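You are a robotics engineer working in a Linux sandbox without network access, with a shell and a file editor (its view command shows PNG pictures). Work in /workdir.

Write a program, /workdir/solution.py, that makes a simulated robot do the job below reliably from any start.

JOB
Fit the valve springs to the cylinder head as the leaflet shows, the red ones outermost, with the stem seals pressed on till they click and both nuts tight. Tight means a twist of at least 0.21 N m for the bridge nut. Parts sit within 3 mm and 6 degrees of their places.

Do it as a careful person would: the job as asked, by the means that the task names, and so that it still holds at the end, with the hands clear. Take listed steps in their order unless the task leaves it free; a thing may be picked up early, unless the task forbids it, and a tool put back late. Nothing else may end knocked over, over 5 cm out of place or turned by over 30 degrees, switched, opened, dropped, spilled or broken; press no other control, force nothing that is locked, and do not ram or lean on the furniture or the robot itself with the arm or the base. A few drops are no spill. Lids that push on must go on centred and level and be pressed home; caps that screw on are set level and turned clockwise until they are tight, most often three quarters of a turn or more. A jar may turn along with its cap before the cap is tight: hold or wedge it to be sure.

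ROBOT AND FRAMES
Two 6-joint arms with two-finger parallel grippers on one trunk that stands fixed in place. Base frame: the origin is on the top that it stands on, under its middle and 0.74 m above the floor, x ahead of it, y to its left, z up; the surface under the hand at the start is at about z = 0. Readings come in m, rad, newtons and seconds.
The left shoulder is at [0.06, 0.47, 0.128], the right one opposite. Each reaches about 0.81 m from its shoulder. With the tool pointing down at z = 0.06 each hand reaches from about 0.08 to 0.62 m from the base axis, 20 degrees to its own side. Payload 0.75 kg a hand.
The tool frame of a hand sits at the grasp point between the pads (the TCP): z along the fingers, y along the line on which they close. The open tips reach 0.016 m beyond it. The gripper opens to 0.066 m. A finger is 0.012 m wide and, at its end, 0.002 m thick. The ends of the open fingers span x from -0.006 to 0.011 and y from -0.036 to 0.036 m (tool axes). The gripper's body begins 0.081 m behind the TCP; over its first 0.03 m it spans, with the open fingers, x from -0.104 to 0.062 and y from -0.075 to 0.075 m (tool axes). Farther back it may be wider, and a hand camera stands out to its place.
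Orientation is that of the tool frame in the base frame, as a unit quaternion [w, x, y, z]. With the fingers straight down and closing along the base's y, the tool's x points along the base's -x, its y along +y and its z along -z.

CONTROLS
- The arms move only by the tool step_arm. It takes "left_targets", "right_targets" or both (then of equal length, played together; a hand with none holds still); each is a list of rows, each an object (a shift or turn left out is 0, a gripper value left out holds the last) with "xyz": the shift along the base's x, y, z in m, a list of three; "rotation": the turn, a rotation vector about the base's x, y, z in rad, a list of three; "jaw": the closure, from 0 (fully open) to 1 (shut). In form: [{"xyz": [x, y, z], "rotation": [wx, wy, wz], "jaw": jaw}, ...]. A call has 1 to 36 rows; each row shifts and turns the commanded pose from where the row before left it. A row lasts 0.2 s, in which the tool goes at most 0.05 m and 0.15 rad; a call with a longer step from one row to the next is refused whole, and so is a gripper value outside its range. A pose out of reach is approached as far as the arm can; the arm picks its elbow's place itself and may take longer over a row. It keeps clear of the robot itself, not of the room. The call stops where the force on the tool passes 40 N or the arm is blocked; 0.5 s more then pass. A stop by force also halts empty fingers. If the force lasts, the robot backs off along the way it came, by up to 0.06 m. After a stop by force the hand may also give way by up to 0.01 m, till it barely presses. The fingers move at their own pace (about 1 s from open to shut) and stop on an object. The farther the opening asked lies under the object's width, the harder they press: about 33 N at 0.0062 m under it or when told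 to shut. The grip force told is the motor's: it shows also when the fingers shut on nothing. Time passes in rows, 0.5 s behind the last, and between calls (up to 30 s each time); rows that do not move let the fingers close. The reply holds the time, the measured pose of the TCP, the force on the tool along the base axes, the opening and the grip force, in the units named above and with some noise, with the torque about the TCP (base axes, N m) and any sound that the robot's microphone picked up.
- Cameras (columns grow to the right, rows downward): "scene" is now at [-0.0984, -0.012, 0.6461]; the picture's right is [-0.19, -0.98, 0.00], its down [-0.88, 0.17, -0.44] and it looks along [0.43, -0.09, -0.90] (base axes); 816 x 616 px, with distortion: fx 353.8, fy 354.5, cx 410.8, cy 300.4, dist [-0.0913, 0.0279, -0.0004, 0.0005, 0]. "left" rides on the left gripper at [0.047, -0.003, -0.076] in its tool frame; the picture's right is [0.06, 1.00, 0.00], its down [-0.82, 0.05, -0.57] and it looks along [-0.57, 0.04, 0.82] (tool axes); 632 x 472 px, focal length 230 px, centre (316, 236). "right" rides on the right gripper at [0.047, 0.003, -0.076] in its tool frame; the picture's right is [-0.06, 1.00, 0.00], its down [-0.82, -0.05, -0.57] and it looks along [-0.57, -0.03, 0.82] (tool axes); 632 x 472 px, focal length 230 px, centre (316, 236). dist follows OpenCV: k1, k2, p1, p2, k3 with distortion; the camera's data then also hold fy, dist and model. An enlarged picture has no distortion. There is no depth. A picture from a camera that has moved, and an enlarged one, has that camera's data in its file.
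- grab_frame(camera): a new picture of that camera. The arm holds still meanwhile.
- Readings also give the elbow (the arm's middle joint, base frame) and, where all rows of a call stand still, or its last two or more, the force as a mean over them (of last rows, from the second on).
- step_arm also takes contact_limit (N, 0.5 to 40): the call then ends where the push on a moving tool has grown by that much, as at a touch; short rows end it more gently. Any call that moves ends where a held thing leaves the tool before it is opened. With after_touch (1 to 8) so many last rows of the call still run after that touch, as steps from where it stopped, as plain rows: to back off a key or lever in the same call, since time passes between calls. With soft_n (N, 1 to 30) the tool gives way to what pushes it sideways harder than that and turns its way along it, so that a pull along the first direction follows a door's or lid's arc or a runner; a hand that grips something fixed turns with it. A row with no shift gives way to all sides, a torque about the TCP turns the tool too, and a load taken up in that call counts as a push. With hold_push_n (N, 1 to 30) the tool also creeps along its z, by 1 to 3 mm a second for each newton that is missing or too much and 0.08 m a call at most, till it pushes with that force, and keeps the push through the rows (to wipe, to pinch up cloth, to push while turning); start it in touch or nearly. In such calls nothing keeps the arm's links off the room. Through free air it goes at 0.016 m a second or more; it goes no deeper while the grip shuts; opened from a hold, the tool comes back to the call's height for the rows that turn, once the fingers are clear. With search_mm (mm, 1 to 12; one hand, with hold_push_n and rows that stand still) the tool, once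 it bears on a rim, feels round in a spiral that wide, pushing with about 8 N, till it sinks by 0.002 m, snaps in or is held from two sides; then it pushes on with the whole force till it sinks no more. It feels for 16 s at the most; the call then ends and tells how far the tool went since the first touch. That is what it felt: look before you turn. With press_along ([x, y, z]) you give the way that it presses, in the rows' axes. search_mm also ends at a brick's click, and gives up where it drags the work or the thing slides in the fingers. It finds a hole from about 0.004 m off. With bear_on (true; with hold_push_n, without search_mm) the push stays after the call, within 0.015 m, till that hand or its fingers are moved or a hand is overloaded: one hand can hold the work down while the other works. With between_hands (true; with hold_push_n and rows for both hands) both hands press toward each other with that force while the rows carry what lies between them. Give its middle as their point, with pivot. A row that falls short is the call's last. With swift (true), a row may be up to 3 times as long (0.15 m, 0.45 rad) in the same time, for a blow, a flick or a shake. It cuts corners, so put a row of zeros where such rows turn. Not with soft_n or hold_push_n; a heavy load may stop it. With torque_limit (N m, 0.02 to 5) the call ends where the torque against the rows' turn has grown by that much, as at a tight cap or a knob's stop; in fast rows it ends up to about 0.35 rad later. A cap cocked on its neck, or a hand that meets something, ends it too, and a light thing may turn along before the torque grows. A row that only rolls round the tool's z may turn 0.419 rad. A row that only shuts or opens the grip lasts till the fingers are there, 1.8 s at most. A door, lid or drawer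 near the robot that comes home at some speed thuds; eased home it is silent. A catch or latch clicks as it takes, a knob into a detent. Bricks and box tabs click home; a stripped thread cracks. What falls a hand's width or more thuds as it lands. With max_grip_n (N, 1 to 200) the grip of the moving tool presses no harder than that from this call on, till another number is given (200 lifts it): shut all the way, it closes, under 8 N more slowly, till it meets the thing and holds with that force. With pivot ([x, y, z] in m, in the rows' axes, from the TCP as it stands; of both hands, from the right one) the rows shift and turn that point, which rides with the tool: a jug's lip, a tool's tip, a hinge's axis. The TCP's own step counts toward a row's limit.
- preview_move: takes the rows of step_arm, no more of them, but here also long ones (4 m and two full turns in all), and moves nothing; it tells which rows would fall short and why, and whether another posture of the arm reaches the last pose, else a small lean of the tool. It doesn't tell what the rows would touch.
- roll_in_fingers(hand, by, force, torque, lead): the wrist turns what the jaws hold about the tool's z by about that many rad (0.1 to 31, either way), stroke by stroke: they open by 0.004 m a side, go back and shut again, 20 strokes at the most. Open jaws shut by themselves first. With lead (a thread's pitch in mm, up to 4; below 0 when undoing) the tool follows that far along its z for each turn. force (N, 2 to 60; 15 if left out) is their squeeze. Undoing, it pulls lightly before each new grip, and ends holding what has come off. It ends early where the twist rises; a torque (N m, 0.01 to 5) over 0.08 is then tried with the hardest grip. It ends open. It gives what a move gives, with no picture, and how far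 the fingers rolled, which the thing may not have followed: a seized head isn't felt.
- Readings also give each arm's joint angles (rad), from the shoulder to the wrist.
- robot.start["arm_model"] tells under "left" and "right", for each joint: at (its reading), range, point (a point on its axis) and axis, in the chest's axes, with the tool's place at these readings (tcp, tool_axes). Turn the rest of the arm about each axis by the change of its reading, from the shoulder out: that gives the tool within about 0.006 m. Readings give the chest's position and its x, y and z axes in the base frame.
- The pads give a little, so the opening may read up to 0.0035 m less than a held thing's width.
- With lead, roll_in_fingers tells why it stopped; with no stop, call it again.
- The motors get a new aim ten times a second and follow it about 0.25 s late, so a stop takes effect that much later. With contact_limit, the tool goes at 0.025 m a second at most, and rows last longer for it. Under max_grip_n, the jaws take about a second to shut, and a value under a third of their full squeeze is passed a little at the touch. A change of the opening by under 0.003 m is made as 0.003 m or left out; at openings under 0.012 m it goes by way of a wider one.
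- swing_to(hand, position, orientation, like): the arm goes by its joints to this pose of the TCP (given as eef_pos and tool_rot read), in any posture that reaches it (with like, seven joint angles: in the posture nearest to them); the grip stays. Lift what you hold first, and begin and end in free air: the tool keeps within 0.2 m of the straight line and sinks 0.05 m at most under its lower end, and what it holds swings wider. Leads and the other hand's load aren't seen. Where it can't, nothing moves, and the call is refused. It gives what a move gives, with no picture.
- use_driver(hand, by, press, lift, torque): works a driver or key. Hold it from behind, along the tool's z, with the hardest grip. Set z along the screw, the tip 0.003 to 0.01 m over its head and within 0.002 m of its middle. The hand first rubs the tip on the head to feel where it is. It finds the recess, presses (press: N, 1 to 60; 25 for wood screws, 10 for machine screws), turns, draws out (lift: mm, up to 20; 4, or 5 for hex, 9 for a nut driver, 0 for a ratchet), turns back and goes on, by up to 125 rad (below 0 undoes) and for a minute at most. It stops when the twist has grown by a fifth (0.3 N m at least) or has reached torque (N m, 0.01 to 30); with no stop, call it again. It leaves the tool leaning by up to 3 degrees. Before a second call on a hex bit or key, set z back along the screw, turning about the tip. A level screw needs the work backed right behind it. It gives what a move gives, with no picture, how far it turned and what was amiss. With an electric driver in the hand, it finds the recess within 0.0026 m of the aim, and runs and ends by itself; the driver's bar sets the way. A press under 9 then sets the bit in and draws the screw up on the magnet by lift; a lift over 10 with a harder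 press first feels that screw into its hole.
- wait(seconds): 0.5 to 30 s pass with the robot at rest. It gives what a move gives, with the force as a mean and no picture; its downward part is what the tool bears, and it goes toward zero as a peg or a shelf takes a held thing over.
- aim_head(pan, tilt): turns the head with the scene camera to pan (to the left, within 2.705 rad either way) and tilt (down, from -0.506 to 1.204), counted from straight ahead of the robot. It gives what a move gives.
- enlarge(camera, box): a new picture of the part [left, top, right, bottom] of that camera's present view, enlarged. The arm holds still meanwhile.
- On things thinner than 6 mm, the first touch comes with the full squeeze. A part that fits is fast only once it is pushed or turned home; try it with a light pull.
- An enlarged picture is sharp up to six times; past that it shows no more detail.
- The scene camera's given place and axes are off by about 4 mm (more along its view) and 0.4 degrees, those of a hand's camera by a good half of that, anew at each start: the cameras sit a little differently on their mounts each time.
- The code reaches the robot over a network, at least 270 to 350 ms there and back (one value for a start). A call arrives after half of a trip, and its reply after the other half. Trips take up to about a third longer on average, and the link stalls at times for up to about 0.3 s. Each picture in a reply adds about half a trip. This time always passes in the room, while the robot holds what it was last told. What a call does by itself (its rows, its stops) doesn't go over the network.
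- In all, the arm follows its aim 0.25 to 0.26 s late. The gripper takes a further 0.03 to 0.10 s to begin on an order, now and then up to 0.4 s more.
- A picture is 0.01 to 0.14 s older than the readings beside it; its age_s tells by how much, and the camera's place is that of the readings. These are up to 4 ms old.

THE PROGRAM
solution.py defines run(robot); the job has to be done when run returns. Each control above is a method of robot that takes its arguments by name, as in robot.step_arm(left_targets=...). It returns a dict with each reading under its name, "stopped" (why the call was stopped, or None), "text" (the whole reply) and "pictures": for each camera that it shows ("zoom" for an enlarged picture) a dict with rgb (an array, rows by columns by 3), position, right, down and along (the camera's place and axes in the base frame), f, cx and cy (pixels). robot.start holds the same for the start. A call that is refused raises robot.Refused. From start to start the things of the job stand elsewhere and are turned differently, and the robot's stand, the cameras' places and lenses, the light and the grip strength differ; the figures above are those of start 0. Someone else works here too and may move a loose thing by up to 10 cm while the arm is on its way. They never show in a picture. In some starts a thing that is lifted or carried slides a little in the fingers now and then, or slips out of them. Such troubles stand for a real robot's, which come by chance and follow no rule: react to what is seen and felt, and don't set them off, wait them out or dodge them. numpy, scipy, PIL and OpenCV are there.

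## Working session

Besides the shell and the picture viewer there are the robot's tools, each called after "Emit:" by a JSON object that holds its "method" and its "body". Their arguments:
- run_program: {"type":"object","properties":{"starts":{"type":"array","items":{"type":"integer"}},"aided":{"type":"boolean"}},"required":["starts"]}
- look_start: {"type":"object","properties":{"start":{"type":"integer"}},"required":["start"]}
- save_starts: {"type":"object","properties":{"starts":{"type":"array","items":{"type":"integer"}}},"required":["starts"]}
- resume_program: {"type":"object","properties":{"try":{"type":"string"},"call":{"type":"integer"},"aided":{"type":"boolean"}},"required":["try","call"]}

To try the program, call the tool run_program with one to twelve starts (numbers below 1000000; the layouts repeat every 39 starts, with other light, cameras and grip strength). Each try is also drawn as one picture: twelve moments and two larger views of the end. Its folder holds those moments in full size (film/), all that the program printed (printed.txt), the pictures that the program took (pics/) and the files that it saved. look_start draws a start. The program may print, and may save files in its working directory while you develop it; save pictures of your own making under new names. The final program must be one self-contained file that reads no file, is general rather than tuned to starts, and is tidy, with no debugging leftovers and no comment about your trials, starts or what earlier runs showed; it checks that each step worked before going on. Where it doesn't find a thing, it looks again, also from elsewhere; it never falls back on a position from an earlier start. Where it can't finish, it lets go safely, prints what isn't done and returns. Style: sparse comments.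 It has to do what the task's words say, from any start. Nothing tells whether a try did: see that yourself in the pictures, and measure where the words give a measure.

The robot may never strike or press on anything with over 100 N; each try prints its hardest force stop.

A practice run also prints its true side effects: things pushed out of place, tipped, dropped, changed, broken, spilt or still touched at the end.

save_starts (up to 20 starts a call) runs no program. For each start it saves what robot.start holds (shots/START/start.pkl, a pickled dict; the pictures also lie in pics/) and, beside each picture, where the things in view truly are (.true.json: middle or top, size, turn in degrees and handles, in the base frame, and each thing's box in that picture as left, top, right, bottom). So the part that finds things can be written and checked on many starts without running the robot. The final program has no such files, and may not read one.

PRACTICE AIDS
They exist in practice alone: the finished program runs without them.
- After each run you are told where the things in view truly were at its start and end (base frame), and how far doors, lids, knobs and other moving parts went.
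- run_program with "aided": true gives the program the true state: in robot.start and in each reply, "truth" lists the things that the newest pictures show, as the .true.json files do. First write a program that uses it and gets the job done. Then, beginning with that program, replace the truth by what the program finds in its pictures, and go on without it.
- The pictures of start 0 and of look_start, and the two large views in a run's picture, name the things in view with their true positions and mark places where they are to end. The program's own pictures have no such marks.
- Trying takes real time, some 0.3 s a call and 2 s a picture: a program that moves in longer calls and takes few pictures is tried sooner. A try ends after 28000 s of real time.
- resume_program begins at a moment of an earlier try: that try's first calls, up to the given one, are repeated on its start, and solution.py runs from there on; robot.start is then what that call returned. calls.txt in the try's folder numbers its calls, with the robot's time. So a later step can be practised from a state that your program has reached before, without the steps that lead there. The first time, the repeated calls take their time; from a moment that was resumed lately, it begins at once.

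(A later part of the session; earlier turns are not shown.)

```bash
cd /workdir && cat src/g_bench.py && cat src/z_dev.py
```

```text
# ---------------------------------------------------------------- keeping track of the table

def around(point, radius):
    return point + directions(20) * radius


def with_guesses(shot, part):
    return [part.pose] + [frame(rot, part.middle) for rot in part.kind.guesses(unit(part.middle - shot.eye))]


class Bench:
    """What is known of the table, and the ways of looking at it."""

    def __init__(self, robot):
        self.robot, self.chart = robot, Chart()
        self.arms = [Arm(robot, side, self.chart) for side in SHOULDER]
        self.loose, self.fitted, self.poor_views = [], [], []

    def seat(self, kind, y):
        return self.chart.place(HEAD) @ frame(pos=(0, y * MM, kind.seat))

    def parts(self):
        return self.loose + [Part(kind, self.seat(kind, y)) for kind, y in self.fitted]

    def solids(self, but=None):
        return self.chart.solids() + [part.solid for part in self.parts() if part is not but]

    def nearest_arm(self, point):
        return min(self.arms, key=lambda arm: norm(point - SHOULDER[arm.side]))

    def park(self, arm):
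        goal = frame(DOWN, SHOULDER[arm.side] + (0.19, 0, 0.17))
        if norm(twist(goal, arm.pose)[:3]) > 0.05:
            arm.travel(goal, self.solids())

    def travel(self, arm, goal, but=None):
        for other in self.arms:
            if other is not arm:
                self.park(other)
        arm.travel(goal, self.solids(but))
        if norm(twist(arm.drawn_in(goal), arm.pose)[:3]) > 0.03:
            arm.travel(goal, self.solids(but))

    def overlook(self, arm, point, height, aside=0.0):
        """Brings the hand's camera over a point, if there is room."""
        out = point - SHOULDER[arm.side]
        rot = about(UP, np.arctan2(out[1], out[0]) + aside) @ DOWN
        goal = arm.drawn_in(frame(rot, point + rot[:, 0] * 0.3 * height + UP * height))
        if arm.room(self.solids(), goal[None], OPEN)[0] < 0.012:
            return False
        self.travel(arm, goal)
        return True

    def overview(self, pan=0.0):
        """The table as the head's camera shows it, with the fixtures entered in the chart."""
        for arm in self.arms:
            self.park(arm)
        self.robot.aim_head(pan=pan, tilt=0.95)
        lens = Shot.of(self.robot.grab_frame(camera="scene")["pictures"]["scene"])
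        boxes = [lens.box(carry(lens.pose, [(a - 0.28, b - 0.21, 1), (a + 0.28, b + 0.21, 1)]))
                 for a, b in itertools.product((-0.74, -0.25, 0.25, 0.74), (-0.16, 0.25, 0.66))]
        view = from_above([Shot.of(self.robot.enlarge(camera="scene", box=box)["pictures"]["zoom"]) for box in boxes], 0.5 * MM)
        self.scene = view.pose
        for fixture, middle in ((HEAD, (0.28, 0)), (BOARDS[0], (0.3, 0.29)), (BOARDS[1], (0.3, -0.32)), (LEAFLET, (0.48, 0))):
            view.pose = self.scene_pose()
            merit, pose = locate(view, fixture, middle, 0.16)
            note("overview", fixture.name, "%.2f" % merit, pose[:2, 3], "%.1f" % (heading(pose) / DEG))  #dev
            moved = fixture not in self.chart.known or norm(twist(pose, self.chart.place(fixture))[:3]) > 0.012
            if merit > 0.3 and moved:
                self.chart.enter(fixture, pose)
                if fixture is not LEAFLET:
                    seen = fit(view.scaled(0.7 * MM), fixture.shape, pose, (3, 2, 1.5, 1.5), spread(0.01, 0.008))
                    self.chart.learn(fixture, self.scene_pose, *seen)
        return view

    def scene_pose(self):
        return twisted(self.scene, self.chart["scene"])

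    def search(self, view, kinds, spare=0):
        """Adds to the loose parts those of these kinds that a view from above shows and that are still missing."""
        coarse = view.scaled(1.2 * MM)
        coarse.clear = coarse.covered(TABLE.at(self.chart.place(HEAD)).corners)
        for solid in ROBOT + [solid.at(self.chart.place(LEAFLET)) for solid in LEAFLET.solids]:
            coarse.hide(solid.corners)
        for solid in HEAD.solids[2 * (spare > 0):]:
            coarse.hide(solid.at(self.chart.place(HEAD)).corners)
        for part in self.parts():
            coarse.hide(part.hull, 4)
        for kind in kinds:
            if kind is RETAINER:
                for peg in BOARDS[0].solids[1:]:
                    coarse.hide(peg.at(self.chart.place(BOARDS[0])).corners)
            missing = kind.count - sum(part.kind is kind for part in self.parts())
            found = lying_about(view, coarse, kind, self.solids(), max(missing, 0) + spare)
            for part in found: note("  found", part)  #dev
            self.loose = found + self.loose

    def views(self):
        """Views from above: the head's camera's, then the hands', beginning where the work was going on."""
        near = min(self.arms, key=lambda arm: arm.pose[2, 3]).pose[:3, 3]
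        yield self.overview()
        spots = carry(self.chart.place(HEAD), list(itertools.product(
            (-0.26, -0.13, 0, 0.13, 0.24), np.arange(-0.5, 0.51, 1 / 6), [-HEAD.height])))
        for spot in spots[norm(spots - near).argsort()]:
            arm = self.nearest_arm(spot)
            reached = 0.2 < norm(spot - SHOULDER[arm.side]) < 0.65 and TRUNK.gap(spot) > 0.1
            if reached and self.overlook(arm, spot, 0.13 + 0.04 * (abs(spot[1]) < 0.2)):
                arm.jaws(OPEN)
                yield from_above([arm.past_fingers(arm.look())], 0.6 * MM)
        yield from map(self.overview, (0.25, -0.25))

    def arm_for(self, part, seat):
        """Of the arms that reach the part, the one nearest to its seat."""
        arm = self.nearest_arm(seat[:3, 3])
        return arm if norm((part.middle - SHOULDER[arm.side])[:2]) < 0.54 else self.nearest_arm(part.middle)

    def find(self, kind, seat):
        """A loose part of this kind that was seen from close by, and the arm to take it with."""
        views = None
        while True:
            for part in [part for part in self.loose if part.kind is kind]:
                arm = self.arm_for(part, seat)
                if part in self.loose and self.examine(arm, part):
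                    return arm, part
                self.forget(part)
                if views is None:
                    break
            views = views or self.views()
            view = next(views, None)
            if view is None:
                raise Stuck(f"no {kind.name} is to be found")
            self.search(view, [kind], spare=1)

    def forget(self, part):
        self.loose = [other for other in self.loose if other is not part]

    def sight(self, arm, shot, fixture=HEAD):
        """Mends the chart, and the picture's place, by what the picture shows of a fixture."""
        view, place = arm.past_fingers(shot), self.chart.place(fixture)
        bridged = fixture is HEAD and (BRIDGE, 0) in self.fitted
        shape, prior = BRIDGED if bridged else fixture.shape, spread(0.01, 0.04)
        for part in self.parts() + ([arm.load] if arm.held else []):
            if part.kind is NUT or not bridged:
                view.hide(part.hull, 2 * MM * shot.f / norm(part.middle - shot.eye))
        if fixture is not HEAD:
            view.hide(HEAD.solids[0].at(self.chart.place(HEAD)).corners)
        coarse, k = view.scaled(MM), shot.f * MM / shot.eye[2]
        ray = unit(place[:3, 3] - shot.eye)
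        wide = [twisted(place, np.r_[ray * depth * MM, ray * roll * DEG]) for depth in (-6, 0, 6) for roll in range(-8, 9, 2)]
        for poses, span in (([place], 7 if fixture is HEAD else 13), (wide, 32)):
            pose = sweep(coarse, shape, poses, span, 0.8)[0][1]
            pose, _ = fit(coarse, shape, pose, (4, 3, 3, 2), prior)
            pose, information = fit(view, shape, pose, (2 * k, 1 + k, 2, 1.5), prior)
            merit = agreement(view, shape, pose, 1.2 + 0.3 * k)
            trusted = len(poses) == 1 and norm(twist(pose, place)[:3]) < 0.006
            note("  sight", fixture.name, "%.2f" % merit, span, twist(pose, place) * np.repeat((1e3, 1 / DEG), 3))  #dev
            draw("sight", view, shape, pose)  #dev
            level = not arm.calibrated or angle(pose[:3, 2], UP) < 3 * DEG
            if level and merit > (0.3 if trusted else 0.42):
                self.chart.loosen(arm.side, fixture)
                self.chart.learn(fixture, lambda: arm.pose @ arm.mount, pose, information)
                shot.pose = arm.pose @ arm.mount
                return True
            if fixture is not HEAD:
                break
        return False

    def calibrate(self, arm):
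        """Finds the fingers, the cylinder head and the nearer board in the hand's pictures."""
        point, found, sighted = self.seat(SEAL, 40 * np.sign(SHOULDER[arm.side][1]))[:3, 3], False, 0
        for aside, height in ((0, 0.14), (0.7, 0.11), (-0.7, 0.12), (0.3, 0.18), (-0.3, 0.1)):
            if (not found or sighted < 3) and self.overlook(arm, point, height, aside):
                found = found or arm.find_fingers()
                sighted += self.sight(arm, arm.look())
        if not found or sighted < 3:
            raise Trouble(f"the {arm.side} hand's camera does not show the cylinder head")
        arm.calibrated = True
        for board in BOARDS:
            if board in self.chart.known and self.nearest_arm(self.chart.place(board)[:3, 3]) is arm:
                for aside, height in ((0, 0.15), (0.7, 0.11)):
                    if self.overlook(arm, self.chart.place(board)[:3, 3], height, aside):
                        self.sight(arm, arm.look(), board)
        note("  offsets", self.chart[arm.side] / DEG, self.chart[HEAD], self.chart["scene"] * 1e3)  #dev

    def examine(self, arm, part):
        """Looks closely at a loose part and at those beside it, from elsewhere too if in doubt."""
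        seen, eyes = [], [eye for eye, point in self.poor_views if norm(point - part.middle) < 0.02]
        arm.jaws(0.05)
        for _ in range(3):
            goal = next((goal for goal in viewpoints(arm, part, self.solids(part))
                         if all(norm((goal @ arm.mount)[:3, 3] - eye) > 0.06 for eye in eyes)), None)
            if goal is None:
                break
            eyes.append((goal @ arm.mount)[:3, 3])
            self.poor_views.append((eyes[-1], part.middle))
            self.travel(arm, goal)
            wide = arm.look()
            for fixture in self.chart.known:
                if fixture is not LEAFLET and norm(self.chart.place(fixture)[:3, 3] - part.middle) < 0.2:
                    self.sight(arm, wide, fixture)
            for other in self.loose:
                beside = other is not part and norm(other.middle - part.middle) < 0.06 + other.kind.size
                if beside and not seen and arm.blind(arm.pose[None], other.hull)[0] < 0.2:
                    self.recheck(arm.past_fingers(wide), other, [other.pose], 0.01, SURE)
            shot = arm.past_fingers(arm.look(around(part.middle, part.kind.size + 0.024)))
            if self.recheck(shot, part, with_guesses(shot, part), 0.022, 1.5 * LIKELY):
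                self.poor_views.pop()
                again = any(part.kind.alike(part.pose, pose) and norm(pose[:3, 3] - part.middle) < 4 * MM for pose in seen)
                if part.merit > SURE or again:
                    self.loose = [other for other in self.loose if other is part or norm(other.middle - part.middle) > 0.006]
                    return True
                seen.append(part.pose)
            elif not seen:
                break
        return False

    def recheck(self, shot, part, poses, span, least):
        keep("recheck", shot, part, poses, span, self.solids(part))  #dev
        seen = recognise(shot, part.kind, poses, span, self.solids(part), 8)
        note("  recheck", seen, "moved", (seen.middle - part.middle) * 1e3)  #dev
        draw("part", shot, part.kind.detail, seen.pose, 2)  #dev
        found = seen.merit > (least if norm(seen.middle - part.middle) < span + 0.01 else SURE)
        if found:
            part.pose, part.merit = seen.pose, seen.merit
        return found

    def check_load(self, arm):
        """Measures how the part sits in the fingers."""
        load, kind = arm.load, arm.held.kind
        shot = arm.look(around(load.middle, kind.size + 0.008))
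        shot = arm.past_fingers(shot) if isinstance(kind, Spring) else shot
        poses = [twisted(load.pose, np.r_[0 * UP, arm.pose[:3, 1] * a * DEG]) for a in sorted(range(-60, 61, 10), key=abs)]
        if self.recheck(shot, load, poses, 0.008, LIKELY):
            held = Part(kind, inv(arm.pose) @ load.pose)
            if abs(held.middle[1]) < 2.5 * MM and (load.merit > SURE or norm(held.middle - arm.held.middle) < 3 * MM):
                arm.held = held
        note("  held", arm.held.middle * 1e3, arm.held.pose[:3, 2], "width %.1f" % (arm.width * 1e3))  #dev


# ================================================================ development wrapper
import io, os, pickle, time, traceback
np.set_printoptions(precision=2, suppress=True, linewidth=200)
Part.__repr__ = lambda p: "%s %.2f [%.1f %.1f %.1f] t%.0f" % (p.kind.name, p.merit, *p.middle * 1e3, angle(p.pose[:3, 2], UP) / DEG)
_LOG = open("log.txt", "w", buffering=1)
_D = {"n": 0, "clock": 0, "t0": time.time(), "calls": [], "truth": [], "k": 0}
_NAMED = {k: v for k, v in dict(HEAD=HEAD, LEAFLET=LEAFLET, B0=BOARDS[0], B1=BOARDS[1], SEAL=SEAL, RED=RED, BLUE=BLUE, RETAINER=RETAINER, NUT=NUT, BRIDGE=BRIDGE).items()}


def note(*a):
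    print("%4d %5.0f" % (_D["n"], _D["clock"]), *a, file=_LOG)


def truth(name, near):
    c = [t for t in _D["truth"] if all(w in t["name"] for w in name.split()) and (name == "bridge") == (t["name"] == "spring bridge")]
    if c: t = min(c, key=lambda t: norm(t["centre"] - near)); note("  TRUTH", t["name"], t["centre"], "tilt", t["tilt"])


def draw(tag, shot, shape, pose, crop=None):
    os.makedirs("dr", exist_ok=True)
    _, px, _ = drawn(shot, shape, pose)
    im = np.ascontiguousarray(shot.rgb[..., ::-1]); ok = shot.sample(shot.clear, px)[0] > 0
    if crop:
        c = (px.max(0) + px.min(0)) / 2; h = max(np.ptp(px, axis=0) / [4 / 3, 1]) / 2 * 1.5; k = max(min(180 / h, 4), 0.5)
        M = np.array([[k, 0, 240 - k * c[0]], [0, k, 180 - k * c[1]]]); im = cv2.warpAffine(im, M, (480, 360), flags=cv2.INTER_CUBIC); px = px * k + M[:, 2]
    im = (255 * (im / 255.) ** 0.75).astype("u1")
    for u, o in zip(px, ok):
        if abs(u).max() < 5000: cv2.circle(im, tuple((u * 16).round().astype(int).tolist()), 6, (255, 0, 255) if o else (128, 128, 128), -1, cv2.LINE_AA, 4)
    _D["k"] += 1
    cv2.imwrite("dr/%04d_%03d_%s.jpg" % (_D["n"], _D["k"] % 1000, tag), im, [cv2.IMWRITE_JPEG_QUALITY, 88])


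class _Robot:
    def __init__(s, robot):
        s.r, s.start, s.Refused = robot, robot.start, robot.Refused

    def __getattr__(s, name):
        def call(**kw):
            _D["n"] += 1
            if _D["clock"] > 2700: raise RuntimeError("dev time cap")
            try:
                r = getattr(s.r, name)(**kw)
            except s.Refused as e:
                note("   REFUSED", name, e); raise
            _D["clock"] = r.get("clock", _D["clock"]); _D["last"] = r
            if "truth" in r: _D["truth"] = r["truth"]
            _D["calls"].append((_D["n"], name, kw, {k: v for k, v in r.items() if k != "pictures"}))
            if name in ("step_arm", "roll_in_fingers", "wait"):
                h = kw.get("hand") or ("left" if "left_targets" in kw else "right"); rows = kw.get(h + "_targets", [])
                opts = {k: v for k, v in kw.items() if "targets" not in k}
                d = np.sum([x.get("xyz", (0, 0, 0)) for x in rows], 0) * 1e3
                head = r["text"].split("clock")[0].strip().replace("\n", " ")
                tail = {k: v for k, v in r.items() if not k.startswith(("left", "right", "chest", "head ")) and k not in ("text", "pictures", "truth", "stopped", "clock", "stops so far")} or ""
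                note("      >", name[:4], h[0], len(rows), np.round(d, 1), *[x["jaw"] for x in rows[:1] if "jaw" in x], opts or "", "pos", np.array(r[h + "_eef_pos"]) * 1e3, "F", np.array(r[h + "_wrist_force"]), "w %.1f" % (r[h + "_grip_width"] * 1e3), r["stopped"] or "", head[:300], tail)
            return r
        return call


class _Pick(pickle.Pickler):
    def persistent_id(s, o):
        if isinstance(o, _Robot): return "robot"
        for k, v in _NAMED.items():
            if o is v: return k
        if isinstance(o, type) and o.__name__ in globals() and globals()[o.__name__] is o and o.__module__ == __name__: return "class:" + o.__name__


def checkpoint(job, name, **extra):
    with open("cp_%s.pkl" % name, "wb") as f: _Pick(f, 2).dump((job, _D["n"], extra))
    note("=== checkpoint", name, "call", _D["n"], "real %.0f" % (time.time() - _D["t0"]))


def keep(tag, shot, *rest):
    os.makedirs("keep", exist_ok=True); _D["k"] += 1
    with open("keep/%04d_%03d_%s.pkl" % (_D["n"], _D["k"] % 1000, tag), "wb") as f:
        _Pick(f, 2).dump((int(shot.rgb.sum(dtype=np.int64)), shot.f, shot.centre, shot.pose, cv2.imencode(".png", shot.clear)[1], _D["truth"], rest))


def restore(path, robot):
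    class U(pickle.Unpickler):
        def persistent_load(s, k): return robot if k == "robot" else globals()[k[6:]] if k.startswith("class:") else _NAMED[k]
    job, _D["n"], extra = U(open(path, "rb")).load()
    return job, extra


_final_run = globals().get("run")


def run(robot):
    try:
        (globals().get("experiment") or _final_run)(_Robot(robot))
    except Exception:
        note(traceback.format_exc()); print(traceback.format_exc()[-700:])
    finally:
        note("end real %.0f cpu %.0f" % (time.time() - _D["t0"], time.process_time()), "rss", __import__("resource").getrusage(0).ru_maxrss // 1024)
        pickle.dump(_D["calls"], open("calls.pkl", "wb"))
```

```bash
cd /workdir && cat src/a_geom.py src/c_things.py
```

```text
"""Fits stem seals, springs, retainers, bridge and nuts to the cylinder head."""
import copy
import itertools
from contextlib import suppress
from functools import cache, cached_property

import cv2
import numpy as np
from scipy import ndimage
from scipy.spatial import cKDTree
from scipy.spatial.transform import Rotation

MM = 0.001
DEG = np.pi / 180
EX, EY, UP = np.eye(3)
DOWN = np.diag([-1.0, 1.0, -1.0])


# ---------------------------------------------------------------- geometry

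def norm(v):
    return np.linalg.norm(v, axis=-1)


def unit(v):
    return v / (norm(v)[..., None] + 1e-12)


def turn(vector):
    return Rotation.from_rotvec(vector).as_matrix()


def turn_vector(rot):
    return Rotation.from_matrix(rot).as_rotvec()


def about(axis, angles):
    return turn(np.multiply.outer(angles, axis))


def frame(rot=np.eye(3), pos=(0, 0, 0)):
    pose = np.zeros(np.broadcast_shapes(np.shape(rot)[:-2], np.shape(pos)[:-1]) + (4, 4))
    pose[..., :3, :3], pose[..., :3, 3], pose[..., 3, 3] = rot, pos, 1
    return pose


def inv(pose):
    return np.linalg.inv(pose)


def carry(pose, points):
    if pose.ndim > 2:
        return points @ pose[:, :3, :3].swapaxes(1, 2) + pose[:, None, :3, 3]
    return np.asarray(points) @ pose[:3, :3].T + pose[:3, 3]


def shifted(pose, by):
    return frame(pose[..., :3, :3], pose[..., :3, 3] + by)


def heading(pose):
    return np.arctan2(pose[1, 0], pose[0, 0])


def angle(a, b):
    return np.arccos(np.clip(unit(a) @ unit(b), -1, 1))


def shortest_turn(a, b):
    normal = np.cross(a, b)
    if norm(normal) < 1e-9:
        normal = np.cross(a, (0.6, 0.64, 0.48))
    return turn(unit(normal) * angle(a, b))


def axis_frame(axis, pos):
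    return frame(shortest_turn(UP, axis), pos)


def twist(goal, pose):
    """Shift and turn that take pose to goal."""
    return np.r_[goal[:3, 3] - pose[:3, 3], turn_vector(goal[:3, :3] @ pose[:3, :3].T)]


def twisted(pose, by):
    return frame(turn(by[3:]) @ pose[:3, :3], pose[:3, 3] + by[:3])


def circle(count):
    a = np.arange(count) * 2 * np.pi / count
    return np.c_[np.cos(a), np.sin(a), 0 * a]


def spread(shift, rotation):
    """Information matrix of a pose that is known to within these errors."""
    return np.diag(np.r_[np.ones(3) / shift, np.ones(3) / rotation] ** 2)


# ---------------------------------------------------------------- the things of the job

class Solid:
    """A box (three half sizes in mm) or a drum (radius and half height), for keeping clear of."""

    def __init__(self, half, pose, loose=False):
        self.half, self.pose, self.loose = np.array(half) * MM, pose, loose

    def at(self, pose):
        return Solid(self.half / MM, pose @ self.pose, self.loose)

    def gap(self, points):
        local = carry(inv(self.pose), points)
        if len(self.half) == 2:
            local = np.stack([norm(local[..., :2]), local[..., 2]], -1)
        beyond = abs(local) - self.half
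        return norm(beyond.clip(0)) + beyond.max(-1).clip(None, 0)

    def may_hide(self, part, eye):
        """Whether it lies on the eye's side of a plane that parts it from the part."""
        gap = self.gap(part.middle)
        away = unit(self.gap(part.middle + np.eye(3) * MM) - self.gap(part.middle - np.eye(3) * MM))
        return ((part.middle - part.hull) @ away).max() - 2 * MM < gap < min(0.1, away @ (part.middle - eye))

    @property
    def corners(self):
        if len(self.half) == 2:
            return carry(self.pose, np.vstack([circle(16) * self.half[0] + UP * z * self.half[1] for z in (-1, 1)]))
        return carry(self.pose, np.array(list(itertools.product((-1, 1), repeat=3))) * self.half)


def standing(half, x=0, y=0, z=0):
    return Solid(half, frame(pos=np.array([x, y, z + half[-1]]) * MM))


def gap_to(solids, points):
    return np.min([points[..., 2]] + [solid.gap(points) for solid in solids], axis=0)


class Behind:
    """Those edges of a shape that a solid does not hide."""

    def __init__(self, shape, solid):
        self.shape, self.solid = shape, solid

    def edges(self, eye):
        points, tangents = self.shape.edges(eye)
        free = self.solid.gap(np.linspace(points, eye, 50)).min(0) > MM
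        return points[free], tangents[free]


class Fixture:
    """Something that stands level on the table, with its frame at a known height."""

    def __init__(self, name, shape, rough, solids, height=0.0):
        self.name, self.shape, self.rough, self.solids, self.height = name, shape, rough, solids, height


def board(name, half, top, pegs):
    pieces = [(Block(half + (7,)), UP * 7 * MM)]
    pieces += [(Lathe([(0, 14), (r, 14), (r, top), (0, top)], gap=2 * MM), np.array([x, y, 0]) * MM)
               for x, y, r in pegs]
    return Fixture(name, Group(pieces), Group(pieces),
                   [standing(half + (27,), z=-40)] + [standing((r, top / 2), x, y) for x, y, r in pegs])


def cylinder_head():
    post = Lathe([(0, 0), (9.2, 0), (9.2, 1.5), (5.2, 1.5), (5.2, 13.3), (4.8, 13.7), (2.5, 13.7),
                  (2.5, 41.2), (2, 41.7), (0, 41.7)], gap=2 * MM)
    stud = Lathe([(0, 0), (3.9, 0), (3.9, 67.8), (3, 68.7), (0, 68.7)], gap=2 * MM)
    labels = [[(-36 + 6 * a, y + 9.9 * b, 0.1) for a, b in ((1, 1), (1, -1), (-1, -1), (-1, 1))] for y in STEMS]
    labels = [(corners[k - 1], corners[k]) for corners in labels for k in range(4)]
    deck = [((x, -108, 4), (x, 108, 4)) for x in (-59.7, -53.5, 53.5, 59.7)] \
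        + [((-46, y, 0), (46, y, 0)) for y in (-125.1, 125.1)]
    shape = Group([(post, EY * y * MM) for y in STEMS] + [(stud, EY * y * MM) for y in STUDS]
                  + [(Wire(labels, 2 * MM), 0 * EY), (Wire(deck, 4 * MM), 0 * EY)])
    solids = [standing((63, 125, 36), z=-72), standing((75, 140, 27), z=-112)]
    solids += [standing((3.2, 112, 2), x) for x in (-56.6, 56.6)]
    solids += [standing(half, y=y) for y in STEMS for half in ((2.5, 20.85), (5.2, 6.85))]
    solids += [standing((3.9, 34.35), y=y) for y in STUDS]
    return Fixture("head", shape, Wire(labels + deck, 7 * MM), solids, 72 * MM)


def leaflet():
    lean = turn(EY * 27 * DEG)
    lines = [((0, -205, 3), (0, 205, 3))] + [(lean @ (-1.4, y, 8), lean @ (-1.4, y, 120)) for y in (-210, 210)]
    card = Solid((30, 222, 155), frame(lean, lean @ (0.027, 0, 0.152)))
    return Fixture("leaflet", Wire(lines, 4 * MM), Wire(lines, 7 * MM), [card])


STEMS, STUDS = (75, 25, -25, -75), (113, -113)
HEAD, LEAFLET = cylinder_head(), leaflet()
BOARDS = (board("spring board", (60, 105), 18.5,
                [(x, y, r) for x, r in ((29.6, 8.5), (-33.5, 4.6)) for y in (-78, -26, 26, 78)]),
          board("retainer board", (80, 135), 21.5,
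                [(-44.6, y, 3.1) for y in (110, 64, 18, -28)] + [(-51.6, -85, 4), (-1.7, -105, 4)]))
TRUNK = standing((45, 200), -10)
ROBOT = [TRUNK] + [standing(half, 60, y) for y in (-470, 470) for half in ((112, 10), (75, 90))]
WALL, TABLE = standing((20, 700, 300), 370, z=-72), standing((340, 580, 0), -20, z=-72)


def directions(count):
    k = np.arange(count) + 0.5
    z = 1 - 2 * k / count
    return np.r_[[UP, -UP], np.c_[np.sqrt(1 - z * z)[:, None] * np.c_[np.cos(2.4 * k), np.sin(2.4 * k)], z]]


class Round:
    """A kind of round part; its z points up when it is fitted.

    It is held on its band. Its foot meets the stem or stud at entry and is home at seat, in mm over the deck;
    up to slack over that it may be let go.
    rests tells for each tilt at which it may be set down how many grips it then still takes.
    """
    either_way, certain = False, 0.38

    def __init__(self, name, count, outline, tint, band, entry, seat, slack, rests):
        height = max(z for _, z in outline)
        self.entry, self.seat, self.rests = (entry + height / 2) * MM, (seat + height / 2) * MM, rests
        self.name, self.count, self.band = name, count, (np.array(band) - height / 2) * MM
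        self.shape = self.detail = Lathe(outline, tint, (0.6 + height / 16) * MM if height < 20 else 1.5 * MM, -height / 2)
        self.radius, self.top, self.size = self.shape.radius, self.shape.top, self.shape.size
        self.pixel, self.span = self.size / 24, 16 * MM
        self.slack, self.ends = slack * MM, np.outer((-1, 1), UP * self.top)
        self.hull, self.solid = self.shape.hull, Solid((self.radius / MM, height / 2), frame(), True)

    def guesses(self, ray):
        return [shortest_turn(UP, axis) for axis in directions(180) if axis @ ray < 0.1 or not self.either_way]

    def variants(self, view, close, pose):
        pose = sweep(view, self.shape, nearby(view.eye, pose, (-7, 0, 7), (-12, -6, 0, 6, 12)), 3, 0.6, colour=0.3)[0][1]
        poses = nearby(view.eye, pose, (-8, -4, 0, 4, 8), (-6, -3, 0, 3, 6))
        return [sweep(close, self.shape, poses, 9, colour=0)[0][1]]

    def alike(self, a, b):
        return angle(a[:3, 2], b[:3, 2]) < 20 * DEG


class Spring(Round):
    either_way, certain = True, 0.26

    def __init__(self, tint):
        tube = [(10.5, 0), (12.3, 0), (13, 0.7), (13, 39.3), (12.3, 40), (10.5, 40), (9.8, 39.3), (9.8, 0.7)]
        super().__init__(tint + " spring", 2, tube, tint, (0, 40), 41.7, 0, 2.4, {0: 1, 90: 1.4})
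        self.detail = Coil(tint)

    def variants(self, view, close, pose):
        view, tint = close.facing(pose[:3, 3], 0.5 * MM, 1.5 * self.size), self.shape.tint
        whole, wire = Patch(view, view.blot(tint, 17, True)), Patch(view, view.tint(tint, True) > 0.5)
        ray, axis = unit(pose[:3, 3] - view.eye), pose[:3, 2]
        mirrored = axis_frame(axis - 2 * (axis @ ray) * ray, pose[:3, 3])
        poses = [whole.fit_outline(self.shape, start) for start in (pose, mirrored)]
        for scales in ((4, 3, 2, 2, 1.5), (2, 1.5, 1.5, 1, 1)):
            poses = np.concatenate([pose @ frame(about(UP, np.arange(4) * np.pi / 2)) for pose in poses])
            found = sorted((wire.fit_wire(self.detail, pose, scales) for pose in poses), key=lambda item: -item[0])
            poses = [found[0][1]]
        return poses + [sweep(close, self.detail, poses[0] @ SPINS, 2, colour=0)[0][1]]


class Bar:
    """The bridge; its y runs along it."""
    name, count, either_way, certain = "bridge", 1, True, 0.38
    shape = detail = Block((17, 128, 5), [(y, 7.5) for y in STEMS] + [(y, 4.8) for y in STUDS], "orange")
    radius, top, size, pixel, span = 17 * MM, 5 * MM, shape.size, 1.8 * MM, 0.13
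    hull = np.array(list(itertools.product((-17, 0, 17), range(-128, 129, 8), (-5, 5)))) * MM
    solid = Solid((17, 128, 5), frame(), True)
    entry, seat, slack, rests = 73.7 * MM, 50 * MM, 2.8 * MM, {0: 1}
    ends = np.outer(STUDS, EY * MM)

    def guesses(self, ray):
        return about(UP, np.arange(0, 180, 3) * DEG)

    def variants(self, view, close, pose):
        rolls = pose @ frame(about(EY, np.arange(-90, 90, 12) * DEG))
        poses = [shifted(roll @ frame(about(UP, a * DEG)), unit(pose[:3, 3] - view.eye) * depth * MM)
                 for roll in rolls for a in (-1.5, 0, 1.5) for depth in (-12, 0, 12)]
        return [sweep(view, self.shape, nearby(view.eye, pose, (-6, -3, 0, 3, 6), (-5, 0, 5)), 4, 0.6)[0][1]
                for _, pose in sweep(view, self.shape, poses, 10, 0.8)[:3]]

    def alike(self, a, b):
        return abs(a[:3, 1] @ b[:3, 1]) > np.cos(4 * DEG)


SEAL = Round("seal", 4, [(6.28, 0), (7.6, 0), (7.6, 8), (6.2, 8), (7.2, 9), (7.2, 9.8), (7.6, 10.4), (7.2, 11), (7.2, 12),
                         (6.2, 13), (4.1, 13), (3.15, 12.05), (3.15, 8.95), (4.1, 8), (5.7, 8), (5.7, 0.57)],
             "green", (0, 12), 41.7, 6, 12, {0: 1, 90: 1.4, 180: 3})
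RETAINER = Round("retainer", 4, [(4.9, 0), (8, 0), (9, 1), (9, 5), (12.86, 5), (13.4, 5.54), (13.4, 9.46), (12.86, 10),
                                 (5.43, 10), (3.9, 8.6), (3.9, 1)],
                 None, (5, 10), 41.7, 35, 2.6, {0: 1, 40: 1.3, 78: 1.8, 90: 2.4, 180: 4.2})
NUT = Round("nut", 2, [(4.95, 0), (8.45, 0), (9, 0.55), (9, 5), (14.45, 5), (15, 5.55), (15, 14.45), (14.45, 15),
                       (4.95, 15), (4.35, 14.25), (4.35, 0.75)], "brass", (5, 15), 68.7, 55, 10.5, {0: 1, 90: 2.2, 180: 4})
RED, BLUE, BRIDGE = Spring("red"), Spring("blue"), Bar()
STUD_END = Lathe([(0, 55), (3.9, 55), (3.9, 67.8), (3, 68.7), (0, 68.7)], gap=1.2 * MM)
BRIDGED = Group([(Behind(HEAD.rough, standing((17, 128, 27.5))), 0 * UP), (BRIDGE.shape, UP * BRIDGE.seat)]
                + [(STUD_END, EY * y * MM) for y in STUDS])


class Part:
    def __init__(self, kind, pose, merit=0.0):
        self.kind, self.pose, self.merit = kind, pose, merit

    @property
    def middle(self):
        return self.pose[:3, 3]

    @property
    def solid(self):
        return self.kind.solid.at(self.pose)

    @property
    def hull(self):
        return carry(self.pose, self.kind.hull)
```

```bash
cd /workdir && cat src/d_chart.py && cat sm.sh lv.sh && cat dv.py | head -50
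```

```text
# ---------------------------------------------------------------- where things and cameras truly are

SHOULDER = {"left": np.array([0.06, 0.47, 0.128]), "right": np.array([0.06, -0.47, 0.128])}
UPPER_ARM, UPPER_BEND, FOREARM, HAND = 0.30585, 0.19596, 0.3, 0.1997


def forward(side, joints):
    q = np.moveaxis(joints, -1, 0)
    upper = about(UP, q[0]) @ about(EY, q[1] + UPPER_BEND)
    fore = about(UP, q[0]) @ about(EY, q[1] + q[2])
    tool = fore @ about(UP, q[3]) @ about(EY, q[4]) @ about(UP, q[5])
    return frame(tool, SHOULDER[side] + upper[..., 2] * UPPER_ARM + fore[..., 2] * FOREARM + tool[..., 2] * HAND)


def backward(side, pose):
    """Joint angles with the elbow up; out of reach the arm is stretched."""
    x, y, z = np.moveaxis(pose[..., :3, 3] - pose[..., :3, 2] * HAND - SHOULDER[side], -1, 0)
    elbow = np.arccos(((x * x + y * y + z * z - UPPER_ARM ** 2 - FOREARM ** 2) / (2 * UPPER_ARM * FOREARM)).clip(-1, 1))
    lean = np.arctan2(np.hypot(x, y), z) - np.arctan2(FOREARM * np.sin(elbow), UPPER_ARM + FOREARM * np.cos(elbow))
    swing = np.arctan2(y, x)
    w = about(EY, -lean - elbow) @ about(UP, -swing) @ pose[..., :3, :3]
    return np.stack([swing, lean - UPPER_BEND, elbow + UPPER_BEND, np.arctan2(w[..., 1, 2], w[..., 0, 2]),
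                     np.arccos(w[..., 2, 2].clip(-1, 1)), np.arctan2(w[..., 2, 1], -w[..., 2, 0])], -1)


class Chart:
    """One running estimate of the joints' offsets, the scene camera's error and the fixtures' places."""

    def __init__(self):
        offsets = np.array([1, 1, 1, 2, 2, 3]) * DEG
        doubts = {"left": offsets, "right": offsets, "scene": np.repeat((6 * MM, 0.4 * DEG), 3)}
        doubts.update({fixture: (0.03, 0.03, 0.1) for fixture in (HEAD, LEAFLET) + BOARDS})
        ends = np.cumsum([len(doubt) for doubt in doubts.values()])
        self.slots = {key: slice(end - len(doubt), end) for (key, doubt), end in zip(doubts.items(), ends)}
        self.doubt = np.diag(np.concatenate(list(doubts.values())) ** 2)
        self.state = np.zeros(len(self.doubt))
        self.known = []

    def __getitem__(self, key):
        return self.state[self.slots[key]]

    def place(self, fixture):
        x, y, yaw = self[fixture]
        return frame(turn(UP * yaw), (x, y, fixture.height))

    def enter(self, fixture, pose):
        slot = self.slots[fixture]
        self.state[slot] = *pose[:2, 3], heading(pose)
        self.doubt[slot], self.doubt[:, slot] = 0, 0
        self.doubt[slot, slot] = np.diag([0.03, 0.03, 0.1]) ** 2
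        self.known += [fixture] * (fixture not in self.known)

    def solids(self):
        pieces = [(solid, fixture) for fixture in self.known for solid in fixture.solids + [WALL] * (fixture is HEAD)]
        return ROBOT + [solid.at(self.place(fixture)) for solid, fixture in pieces]

    def learn(self, fixture, camera, seen, information):
        """Takes in a sighting; camera() gives the camera's pose under the present estimate."""
        relative, start = inv(camera()) @ seen, self.state.copy()
        noise = inv(information + spread(0.05, 0.5)) + inv(spread(0.5 * MM, 0.003))

        def miss(state):
            self.state = state
            return twist(camera() @ relative, self.place(fixture))

        state = start
        for _ in range(2):
            error = miss(state)
            slope = np.transpose([(miss(state + 1e-6 * step) - error) / 1e-6 for step in np.eye(len(state))])
            gain = self.doubt @ slope.T @ inv(slope @ self.doubt @ slope.T + noise)
            state = start - gain @ (error + slope @ (start - state))
        self.state, self.doubt = state, self.doubt - gain @ slope @ self.doubt
        self.doubt = (self.doubt + self.doubt.T) / 2

    def loosen(self, side, fixture):
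        """Allows for offsets that change with the posture, and for boards that shift."""
        slot = self.slots[side]
        self.doubt[slot, slot] += np.diag([0.5, 0.7, 0.7, 1, 1, 1]) ** 2 * 1e-6
        if fixture is not HEAD:
            slot = self.slots[fixture]
            self.doubt[slot, slot] += np.diag([MM, MM, 0.005]) ** 2


# ---------------------------------------------------------------- finding things

SURE, LIKELY = 0.18, 0.05
LEVEL = np.diag(1 / np.array([0.03, 0.03, 1e-4, 1e-4, 1e-4, 0.2]) ** 2)


def from_above(shots, pixel_size):
    """Joins pictures from one spot into a view straight down on the table."""
    eye, size = shots[0].eye, (int(1.36 / pixel_size), int(0.88 / pixel_size))
    centre = (0.68 - eye[1]) / pixel_size, (0.74 - eye[0]) / pixel_size
    rgb, weight = np.zeros(size[::-1] + (3,), np.uint8), np.zeros(size[::-1], np.float32)
    for shot in shots:
        view = shot.redrawn(np.c_[-EY, -EX, -UP], eye[2] / pixel_size, centre, size)
        share = np.minimum(cv2.distanceTransform(view.clear, cv2.DIST_L2, 3), 60)
        rgb, weight = cv2.blendLinear(rgb, view.rgb, weight, share), weight + share
    view.rgb = rgb
    view.clear = cv2.erode((weight > 0.5).astype(np.uint8), np.ones((9, 9)))
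    return view


def locate(view, fixture, around, span):
    """A fixture's place in a view from above, and how well it agrees."""
    coarse, fine = view.scaled(2.2 * MM), view.scaled(0.8 * MM)
    poses = [frame(turn(UP * a * DEG), (*around, fixture.height)) for a in range(-30, 31, 2)]
    found = []
    for _, pose in sweep(coarse, fixture.rough, poses, int(span / 0.0022), 0.8, True)[:3]:
        poses = [pose @ frame(turn(UP * a * DEG)) for a in (-1, 0, 1)]
        pose = sweep(fine, fixture.shape, poses, 14, 1.0, True)[0][1]
        pose, _ = fit(fine, fixture.shape, pose, (4, 3, 2), LEVEL)
        found.append((agreement(fine, fixture.shape, pose, 2), pose))
    return max(found, key=lambda item: item[0])


def judged(view, close, kind, pose):
    merit = agreement(close, kind.detail, pose) * explained(close, kind.detail, pose, kind.hull)
    return Part(kind, pose, merit * (filled(view, kind.shape, pose) if kind.shape.tint else 1))


def close_up(shot, kind, point):
    native = norm(point - shot.eye) * (unit(point - shot.eye) @ shot.pose[:3, 2]) ** 1.5 / shot.f
    return shot.facing(point, max(kind.detail.grain, 0.7 * native), (1.5 if isinstance(kind, Spring) else 1.3) * kind.size)


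def recognise(shot, kind, poses, span, solids, tries):
    """The part that best explains the picture, starting from these poses and up to span beside them."""
    view = shot.facing(np.mean([pose[:3, 3] for pose in poses], 0), kind.pixel, span + 1.3 * kind.size)
    solids = [solid for solid in solids if solid.gap(poses[0][:3, 3]) < 0.08]

    def refined(pose, vary=True):
        close, part = close_up(shot, kind, pose[:3, 3]), Part(kind, pose)
        for solid in solids:
            if solid.may_hide(part, shot.eye):
                close.hide(solid.corners, 2)
        return [judged(view, close, kind, fit(close, kind.detail, variant, (4, 2.5, 2, 1.5, 1.5), spread(0.006, 0.2))[0])
                for variant in (kind.variants(view, close, pose) if vary else [pose])]

    def rank(part):
        return part.merit * (1.15 if abs(np.sin(2 * angle(part.pose[:3, 2], UP))) < 0.15 else 1)

    tried, found = [], refined(poses[0], False)
    for _, pose in itertools.chain.from_iterable(
            sweep(view, kind.shape, some, int(span / kind.pixel), level=span > 0.03, colour=colour)
            for some, colour in ((poses[:1], 1.5), (poses[:1], 0), (poses, 1.5))):
        if len(tried) >= tries or any(part.merit > kind.certain for part in found):
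            break
        if not any(kind.alike(pose, other) and norm(view.pixels(pose[:3, 3]) - view.pixels(other[:3, 3])) < 8 for other in tried):
            tried.append(pose)
            found += refined(pose)
    best = max(found, key=rank)
    return best if best.merit > kind.certain else max([best] + refined(best.pose), key=rank)


def rested(part, solids, shifts, doubt):
    """The shift, of those given, that best lets the part lie on what is there."""
    hull = part.hull[::2]
    near = [solid for solid in solids if solid.gap(part.middle) < part.kind.size + norm(shifts).max()]
    gaps = gap_to(near, hull + shifts[:, None]).min(1)
    below = gap_to(near, np.r_[part.middle[:2], hull[:, 2].min()] + shifts)
    return shifts[(abs(gaps) / (0.3 * MM) + below.clip(0) / (2 * MM) + (norm(shifts) / doubt) ** 2).argmin()]


def spot(view, kind):
    """Where in the view a part of this kind most likely lies: by its colour and by edges that run all ways."""
    blur = 0.7 * kind.radius * view.f / view.eye[2]
    ways = view.slopes[..., 1:] * view.clear[..., None]
    both = cv2.GaussianBlur(np.dstack([norm(ways), ways]), (0, 0), blur)
    mark = both[..., 0] - norm(both[..., 1:])
    if kind.shape.tint:
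        blot = view.blot(kind.shape.tint, 7)
        mark *= cv2.GaussianBlur(blot, (0, 0), blur) - cv2.GaussianBlur(blot, (0, 0), 2.5 * blur)
    return np.array(np.unravel_index(mark.argmax(), mark.shape)[::-1]) if mark.max() > 0.02 else None


def lying_about(view, coarse, kind, solids, count):
    """Up to count parts of this kind in a view from above; each is then left out of the coarse view."""
    found, rest = [], coarse.copy()
    for _ in range(count + 5):
        pixel = spot(rest, kind)
        if pixel is None or sum(part.merit > SURE for part in found) >= count:
            break
        line = rest.at_height(pixel, np.arange(0.13, -0.003, -0.002)[:, None])
        point = line[(gap_to(solids, line - UP * kind.top) < 0).argmax()]
        part = recognise(view, kind, [frame(rot, point) for rot in kind.guesses(rest.ray(pixel))], kind.span, solids, 4)
        along = np.arange(-30, 31)[:, None] * MM * unit(part.middle - view.eye)
        part.pose = shifted(part.pose, rested(part, solids, along, 8 * MM))
        rest.hide(point + circle(12) * kind.radius)
        if part.merit > LIKELY and all(norm(part.middle - other.middle) > kind.top for other in found):
            found.append(part)
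            rest.hide(part.hull, 2)
    found = sorted(found, key=lambda part: -part.merit)[:count]
    for part in found:
        coarse.hide(part.hull, 2)
        view.hide(part.hull)
    return found
#!/bin/bash
# sm.sh RUN_startK : condensed log
grep -E "#####|TROUBLE|TRUTH|  grip|rest cost|fitting cost|end real|REFUSED|Error|force stop|blocked|found" runs/$1/log.txt | cut -c1-${2:-150}
#!/bin/bash
# lv.sh RUN_startK lo hi [width]
awk -v a=$2 -v b=$3 '$1>=a && $1<=b' runs/$1/log.txt | grep -v checkpoint | sed -E "s/\(\{'stops so far.*//; s/'press_along': \[0, 0, -1\]//; s/ +/ /g; s/\[ /[/g" | cut -c1-${4:-170}
# development helpers around the sources
import sys,glob,time; sys.path.insert(0,'/workdir')
from lg import *
for _f in sorted(glob.glob('/workdir/src/[a-y]_*.py')): exec(compile(open(_f).read(),_f,'exec'))
def note(*a): print(*a)
def draw(*a): pass
np.set_printoptions(precision=3,suppress=True,linewidth=170)
def qm(q): return Rotation.from_quat([q[1],q[2],q[3],q[0]]).as_matrix()
def toolpose(r,h): return frame(qm(r[h+'_tool_rot']),r[h+'_eef_pos'])
def show(shot,items,k=1,crop=None,gamma=1,im=None,dot=10):
    im=cv2.resize((255*(shot.rgb[...,::-1]/255.)**gamma).astype('u1'),None,fx=k,fy=k,interpolation=cv2.INTER_CUBIC); al=[]
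    for j,(shape,pose) in enumerate(items):
        _,px,_=drawn(shot,shape,pose); ok=shot.sample(shot.clear,px)[0]>0; al.append(px)
        for u,o in zip((px+0.5)*k-0.5,ok):
            if abs(u).max()<5000: cv2.circle(im,tuple((u*16).round().astype(int).tolist()),dot,[(255,0,255),(0,255,255),(255,255,0)][j%3] if o else (128,128,128),-1,cv2.LINE_AA,4)
    if crop:
        px=np.vstack(al)*k; c=(px.max(0)+px.min(0))/2; h=max(np.ptp(px,axis=0)/[4/3,1])/2*crop
        im=cv2.getRectSubPix(im,(int(h*8/3),int(2*h)),tuple(map(float,c)))
    return im
def bundle(make,g,free,obs,reaches,sig=None,prior=spread(0.02,0.3)):
    """obs: list of [shots-with-args, pose]; make(g,arg)->shape.  Parameters by numeric slopes at the matched points."""
    g0=dict(g); P0=[o[1] for o in obs]
    for reach in reaches:
        nf=len(free); N=nf+6*len(obs); H=np.zeros((N,N)); b=np.zeros(N); med=[]; cache={}
        def mk(k,arg):
            if (k,arg) not in cache: cache[k,arg]=make(g if k is None else {**g,k:g[k]+0.02},arg)
            return cache[k,arg]
        for i,(shots,pose) in enumerate(obs):
            for shot,arg in shots:
                pts,px,n=drawn(shot,mk(None,arg),pose); off,pl,_=trace(shot,px,n,reach); J=np.zeros((len(px),N))
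                for j,k in enumerate(free):
                    p2,_,_=drawn(shot,mk(k,arg),pose); d=p2[np.argmin(norm(pts[:,None]-p2[None]),1)]-pts if len(p2)!=len(pts) else p2-pts
                    d[norm(d)>0.08*MM]=0; J[:,j]=((shot.pixels(pts+d)-px)*n).sum(1)/0.02
                for j in range(6):
                    J[:,nf+6*i+j]=((shot.pixels(carry(twisted(pose,np.eye(6)[j]*1e-5)@inv(pose),pts))-px)*n).sum(1)/1e-5
                s=max(0.4,reach/4); w=pl/(1+(off/s)**2)/s**2; H+=J.T@(J*w[:,None]); b+=J.T@(w*off); med+=list(abs(off[pl>0]))
            sl=slice(nf+6*i,nf+6*i+6); H[sl,sl]+=prior; b[sl]+=prior@twist(P0[i],pose)
        for j,k in enumerate(free):
            s=(sig or {}).get(k,1.0); H[j,j]+=1/s**2; b[j]+=(g0[k]-g[k])/s**2
        x=np.linalg.solve(H,b); g={**g,**{k:g[k]+x[j] for j,k in enumerate(free)}}
        for i,o in enumerate(obs): o[1]=twisted(o[1],x[nf+6*i:nf+6*i+6])
    print('med %.2f'%np.median(med),{k:round(float(g[k]),2) for k in free})
    return g
def keep(*a): pass
def checkpoint(*a,**k): pass
NAMED=dict(HEAD=HEAD, LEAFLET=LEAFLET, B0=BOARDS[0], B1=BOARDS[1], SEAL=SEAL, RED=RED, BLUE=BLUE, RETAINER=RETAINER, NUT=NUT, BRIDGE=BRIDGE, robot=None)
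Part.__repr__ = lambda p: "%s %.2f [%.1f %.1f %.1f] t%.0f" % (p.kind.name, p.merit, *p.middle * 1e3, angle(p.pose[:3, 2], UP) / DEG)
class U(pickle.Unpickler):
    def find_class(s,m,n): return Exception if n=='Refused' else super().find_class(m,n)
    def persistent_load(s,k): return globals()[k[6:]] if k.startswith('class:') else NAMED[k]
```

```bash
cd /workdir && grep -n "stroke\|TROUBLE" runs/024_start12/log.txt | cut -c1-220 | head -40; df -h /workdir /tmp | tail -2
```

```text
849: 598  1030 TROUBLE a nut did not go on
945: 661  1132   stroke 0.22 None q6 2.50 [-0.08, -0.03, 0.09] None nut in tool [-3.06  3.35 18.39]
952: 666  1142 TROUBLE a nut does not sit right
1036: 738  1261   stroke 0.22 None q6 2.50 [-0.12, 0.21, 0.07] None nut in tool [-0.07  0.35 10.11]
1049: 747  1287   stroke 0.22 None q6 2.49 [-0.03, 0.0, 0.04] None nut in tool [ 0.9   0.14 10.79]
1064: 758  1312   stroke 0.22 None q6 2.49 [-0.19, 0.01, 0.09] None nut in tool [ 0.17  0.92 14.02]
1077: 767  1336   stroke 0.22 None q6 2.49 [-0.23, -0.1, 0.11] None nut in tool [ 1.95  0.57 11.94]
1091: 777  1361   stroke 0.22 None q6 2.49 [-0.18, 0.18, 0.08] None nut in tool [ 0.33  0.6  11.3 ]
1103: 785  1383   stroke 0.22 None q6 2.49 [0.2, -0.06, 0.08] None nut in tool [ 0.19  0.58 11.07]
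1115: 793  1406   stroke 0.1 None q6 0.82 [-0.17, 0.15, 0.14] None nut in tool [ 1.26  0.11 12.16]
1136: 808  1442   stroke 0.22 None q6 2.54 [-0.12, 0.1, 0.09] None nut in tool [ 1.29 -0.6  12.37]
1146: 814  1463   stroke 0.22 None q6 2.54 [-0.03, 0.15, 0.09] None nut in tool [ 1.05 -0.39 14.06]
1160: 824  1488   stroke 0.22 None q6 2.54 [0.03, -0.02, 0.07] None nut in tool [ 1.83 -0.48 12.63]
1172: 832  1510   stroke 0.22 None q6 2.53 [-0.14, 0.19, 0.06] None nut in tool [ 2.62 -0.86 12.8 ]
1184: 840  1533   stroke 0.22 None q6 2.54 [-0.08, -0.17, 0.1] None nut in tool [ 1.83 -0.49 12.82]
1198: 850  1558   stroke 0.22 None q6 2.54 [-0.04, 0.2, 0.13] None nut in tool [ 2.19 -0.57 12.7 ]
1213: 861  1589   stroke 0.1 None q6 2.54 [0.06, 0.13, 0.08] None nut in tool [ 1.87 -0.49 12.78]
1225: 869  1611   stroke 0.1 stopped in row 21 (right hand): the torque grew by the amount asked; the commanded pose is now the measured one q6 0.33 [-0.05, -0.01, -0.16] None nut in tool [ 1.57  1.46 12.9 ]
1243: 881  1640   stroke 0.1 stopped in row 23 (left hand): the torque grew by the amount asked; the commanded pose is now the measured one q6 0.51 [0.13, 0.24, -0.16] None nut in tool [ 0.53 -0.02 12.82]
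1260: 892  1658   stroke 0.28 None q6 0.30 [-0.04, -0.24, 0.24] None nut in tool [ 3.04 -0.23 12.69]
1273: 901  1672   stroke 0.28 None q6 0.29 [0.02, 0.06, 0.26] None nut in tool [ 3.52 -0.23 13.63]
1287: 911  1686   stroke 0.28 None q6 0.29 [0.1, 0.02, 0.37] None nut in tool [ 2.95 -0.24 11.99]
1300: 920  1699   stroke 0.28 stopped in row 6 (left hand): the torque grew by the amount asked; the commanded pose is now the measured one q6 0.16 [0.09, 0.17, -0.1] None nut in tool [ 6.61 -0.11 15.6 ]
1318: 932  1722   stroke 0.28 None q6 0.34 [0.1, 0.05, 0.39] None nut in tool [ 2.77  0.59 13.69]
1328: 938  1731   stroke 0.28 None q6 0.34 [0.01, 0.08, 0.34] None nut in tool [ 4.71  0.04 14.56]
1340: 946  1742   stroke 0.28 None q6 0.34 [0.03, 0.04, 0.39] None nut in tool [ 4.2   0.24 12.99]
1351: 953  1752   stroke 0.28 None q6 0.33 [-0.04, 0.17, 0.34] None nut in tool [ 4.25  0.55 13.18]
1362: 960  1762   stroke 0.28 None q6 0.33 [0.05, 0.02, 0.38] None nut in tool [ 5.47  0.52 13.98]
1373: 967  1773   stroke 0.28 None q6 0.33 [0.0, -0.07, 0.34] None nut in tool [ 0.98  0.26 12.73]
1384: 974  1781   stroke 0.22 stopped in row 3 (right hand): the torque grew by the amount asked; the commanded pose is now the measured one q6 0.03 [-0.02, 0.03, -0.29] None nut in tool [ 3.17  0.17 13.27]
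/dev/vda        252G   11G   71G  13% /
/dev/vda        252G   11G   71G  13% /
```

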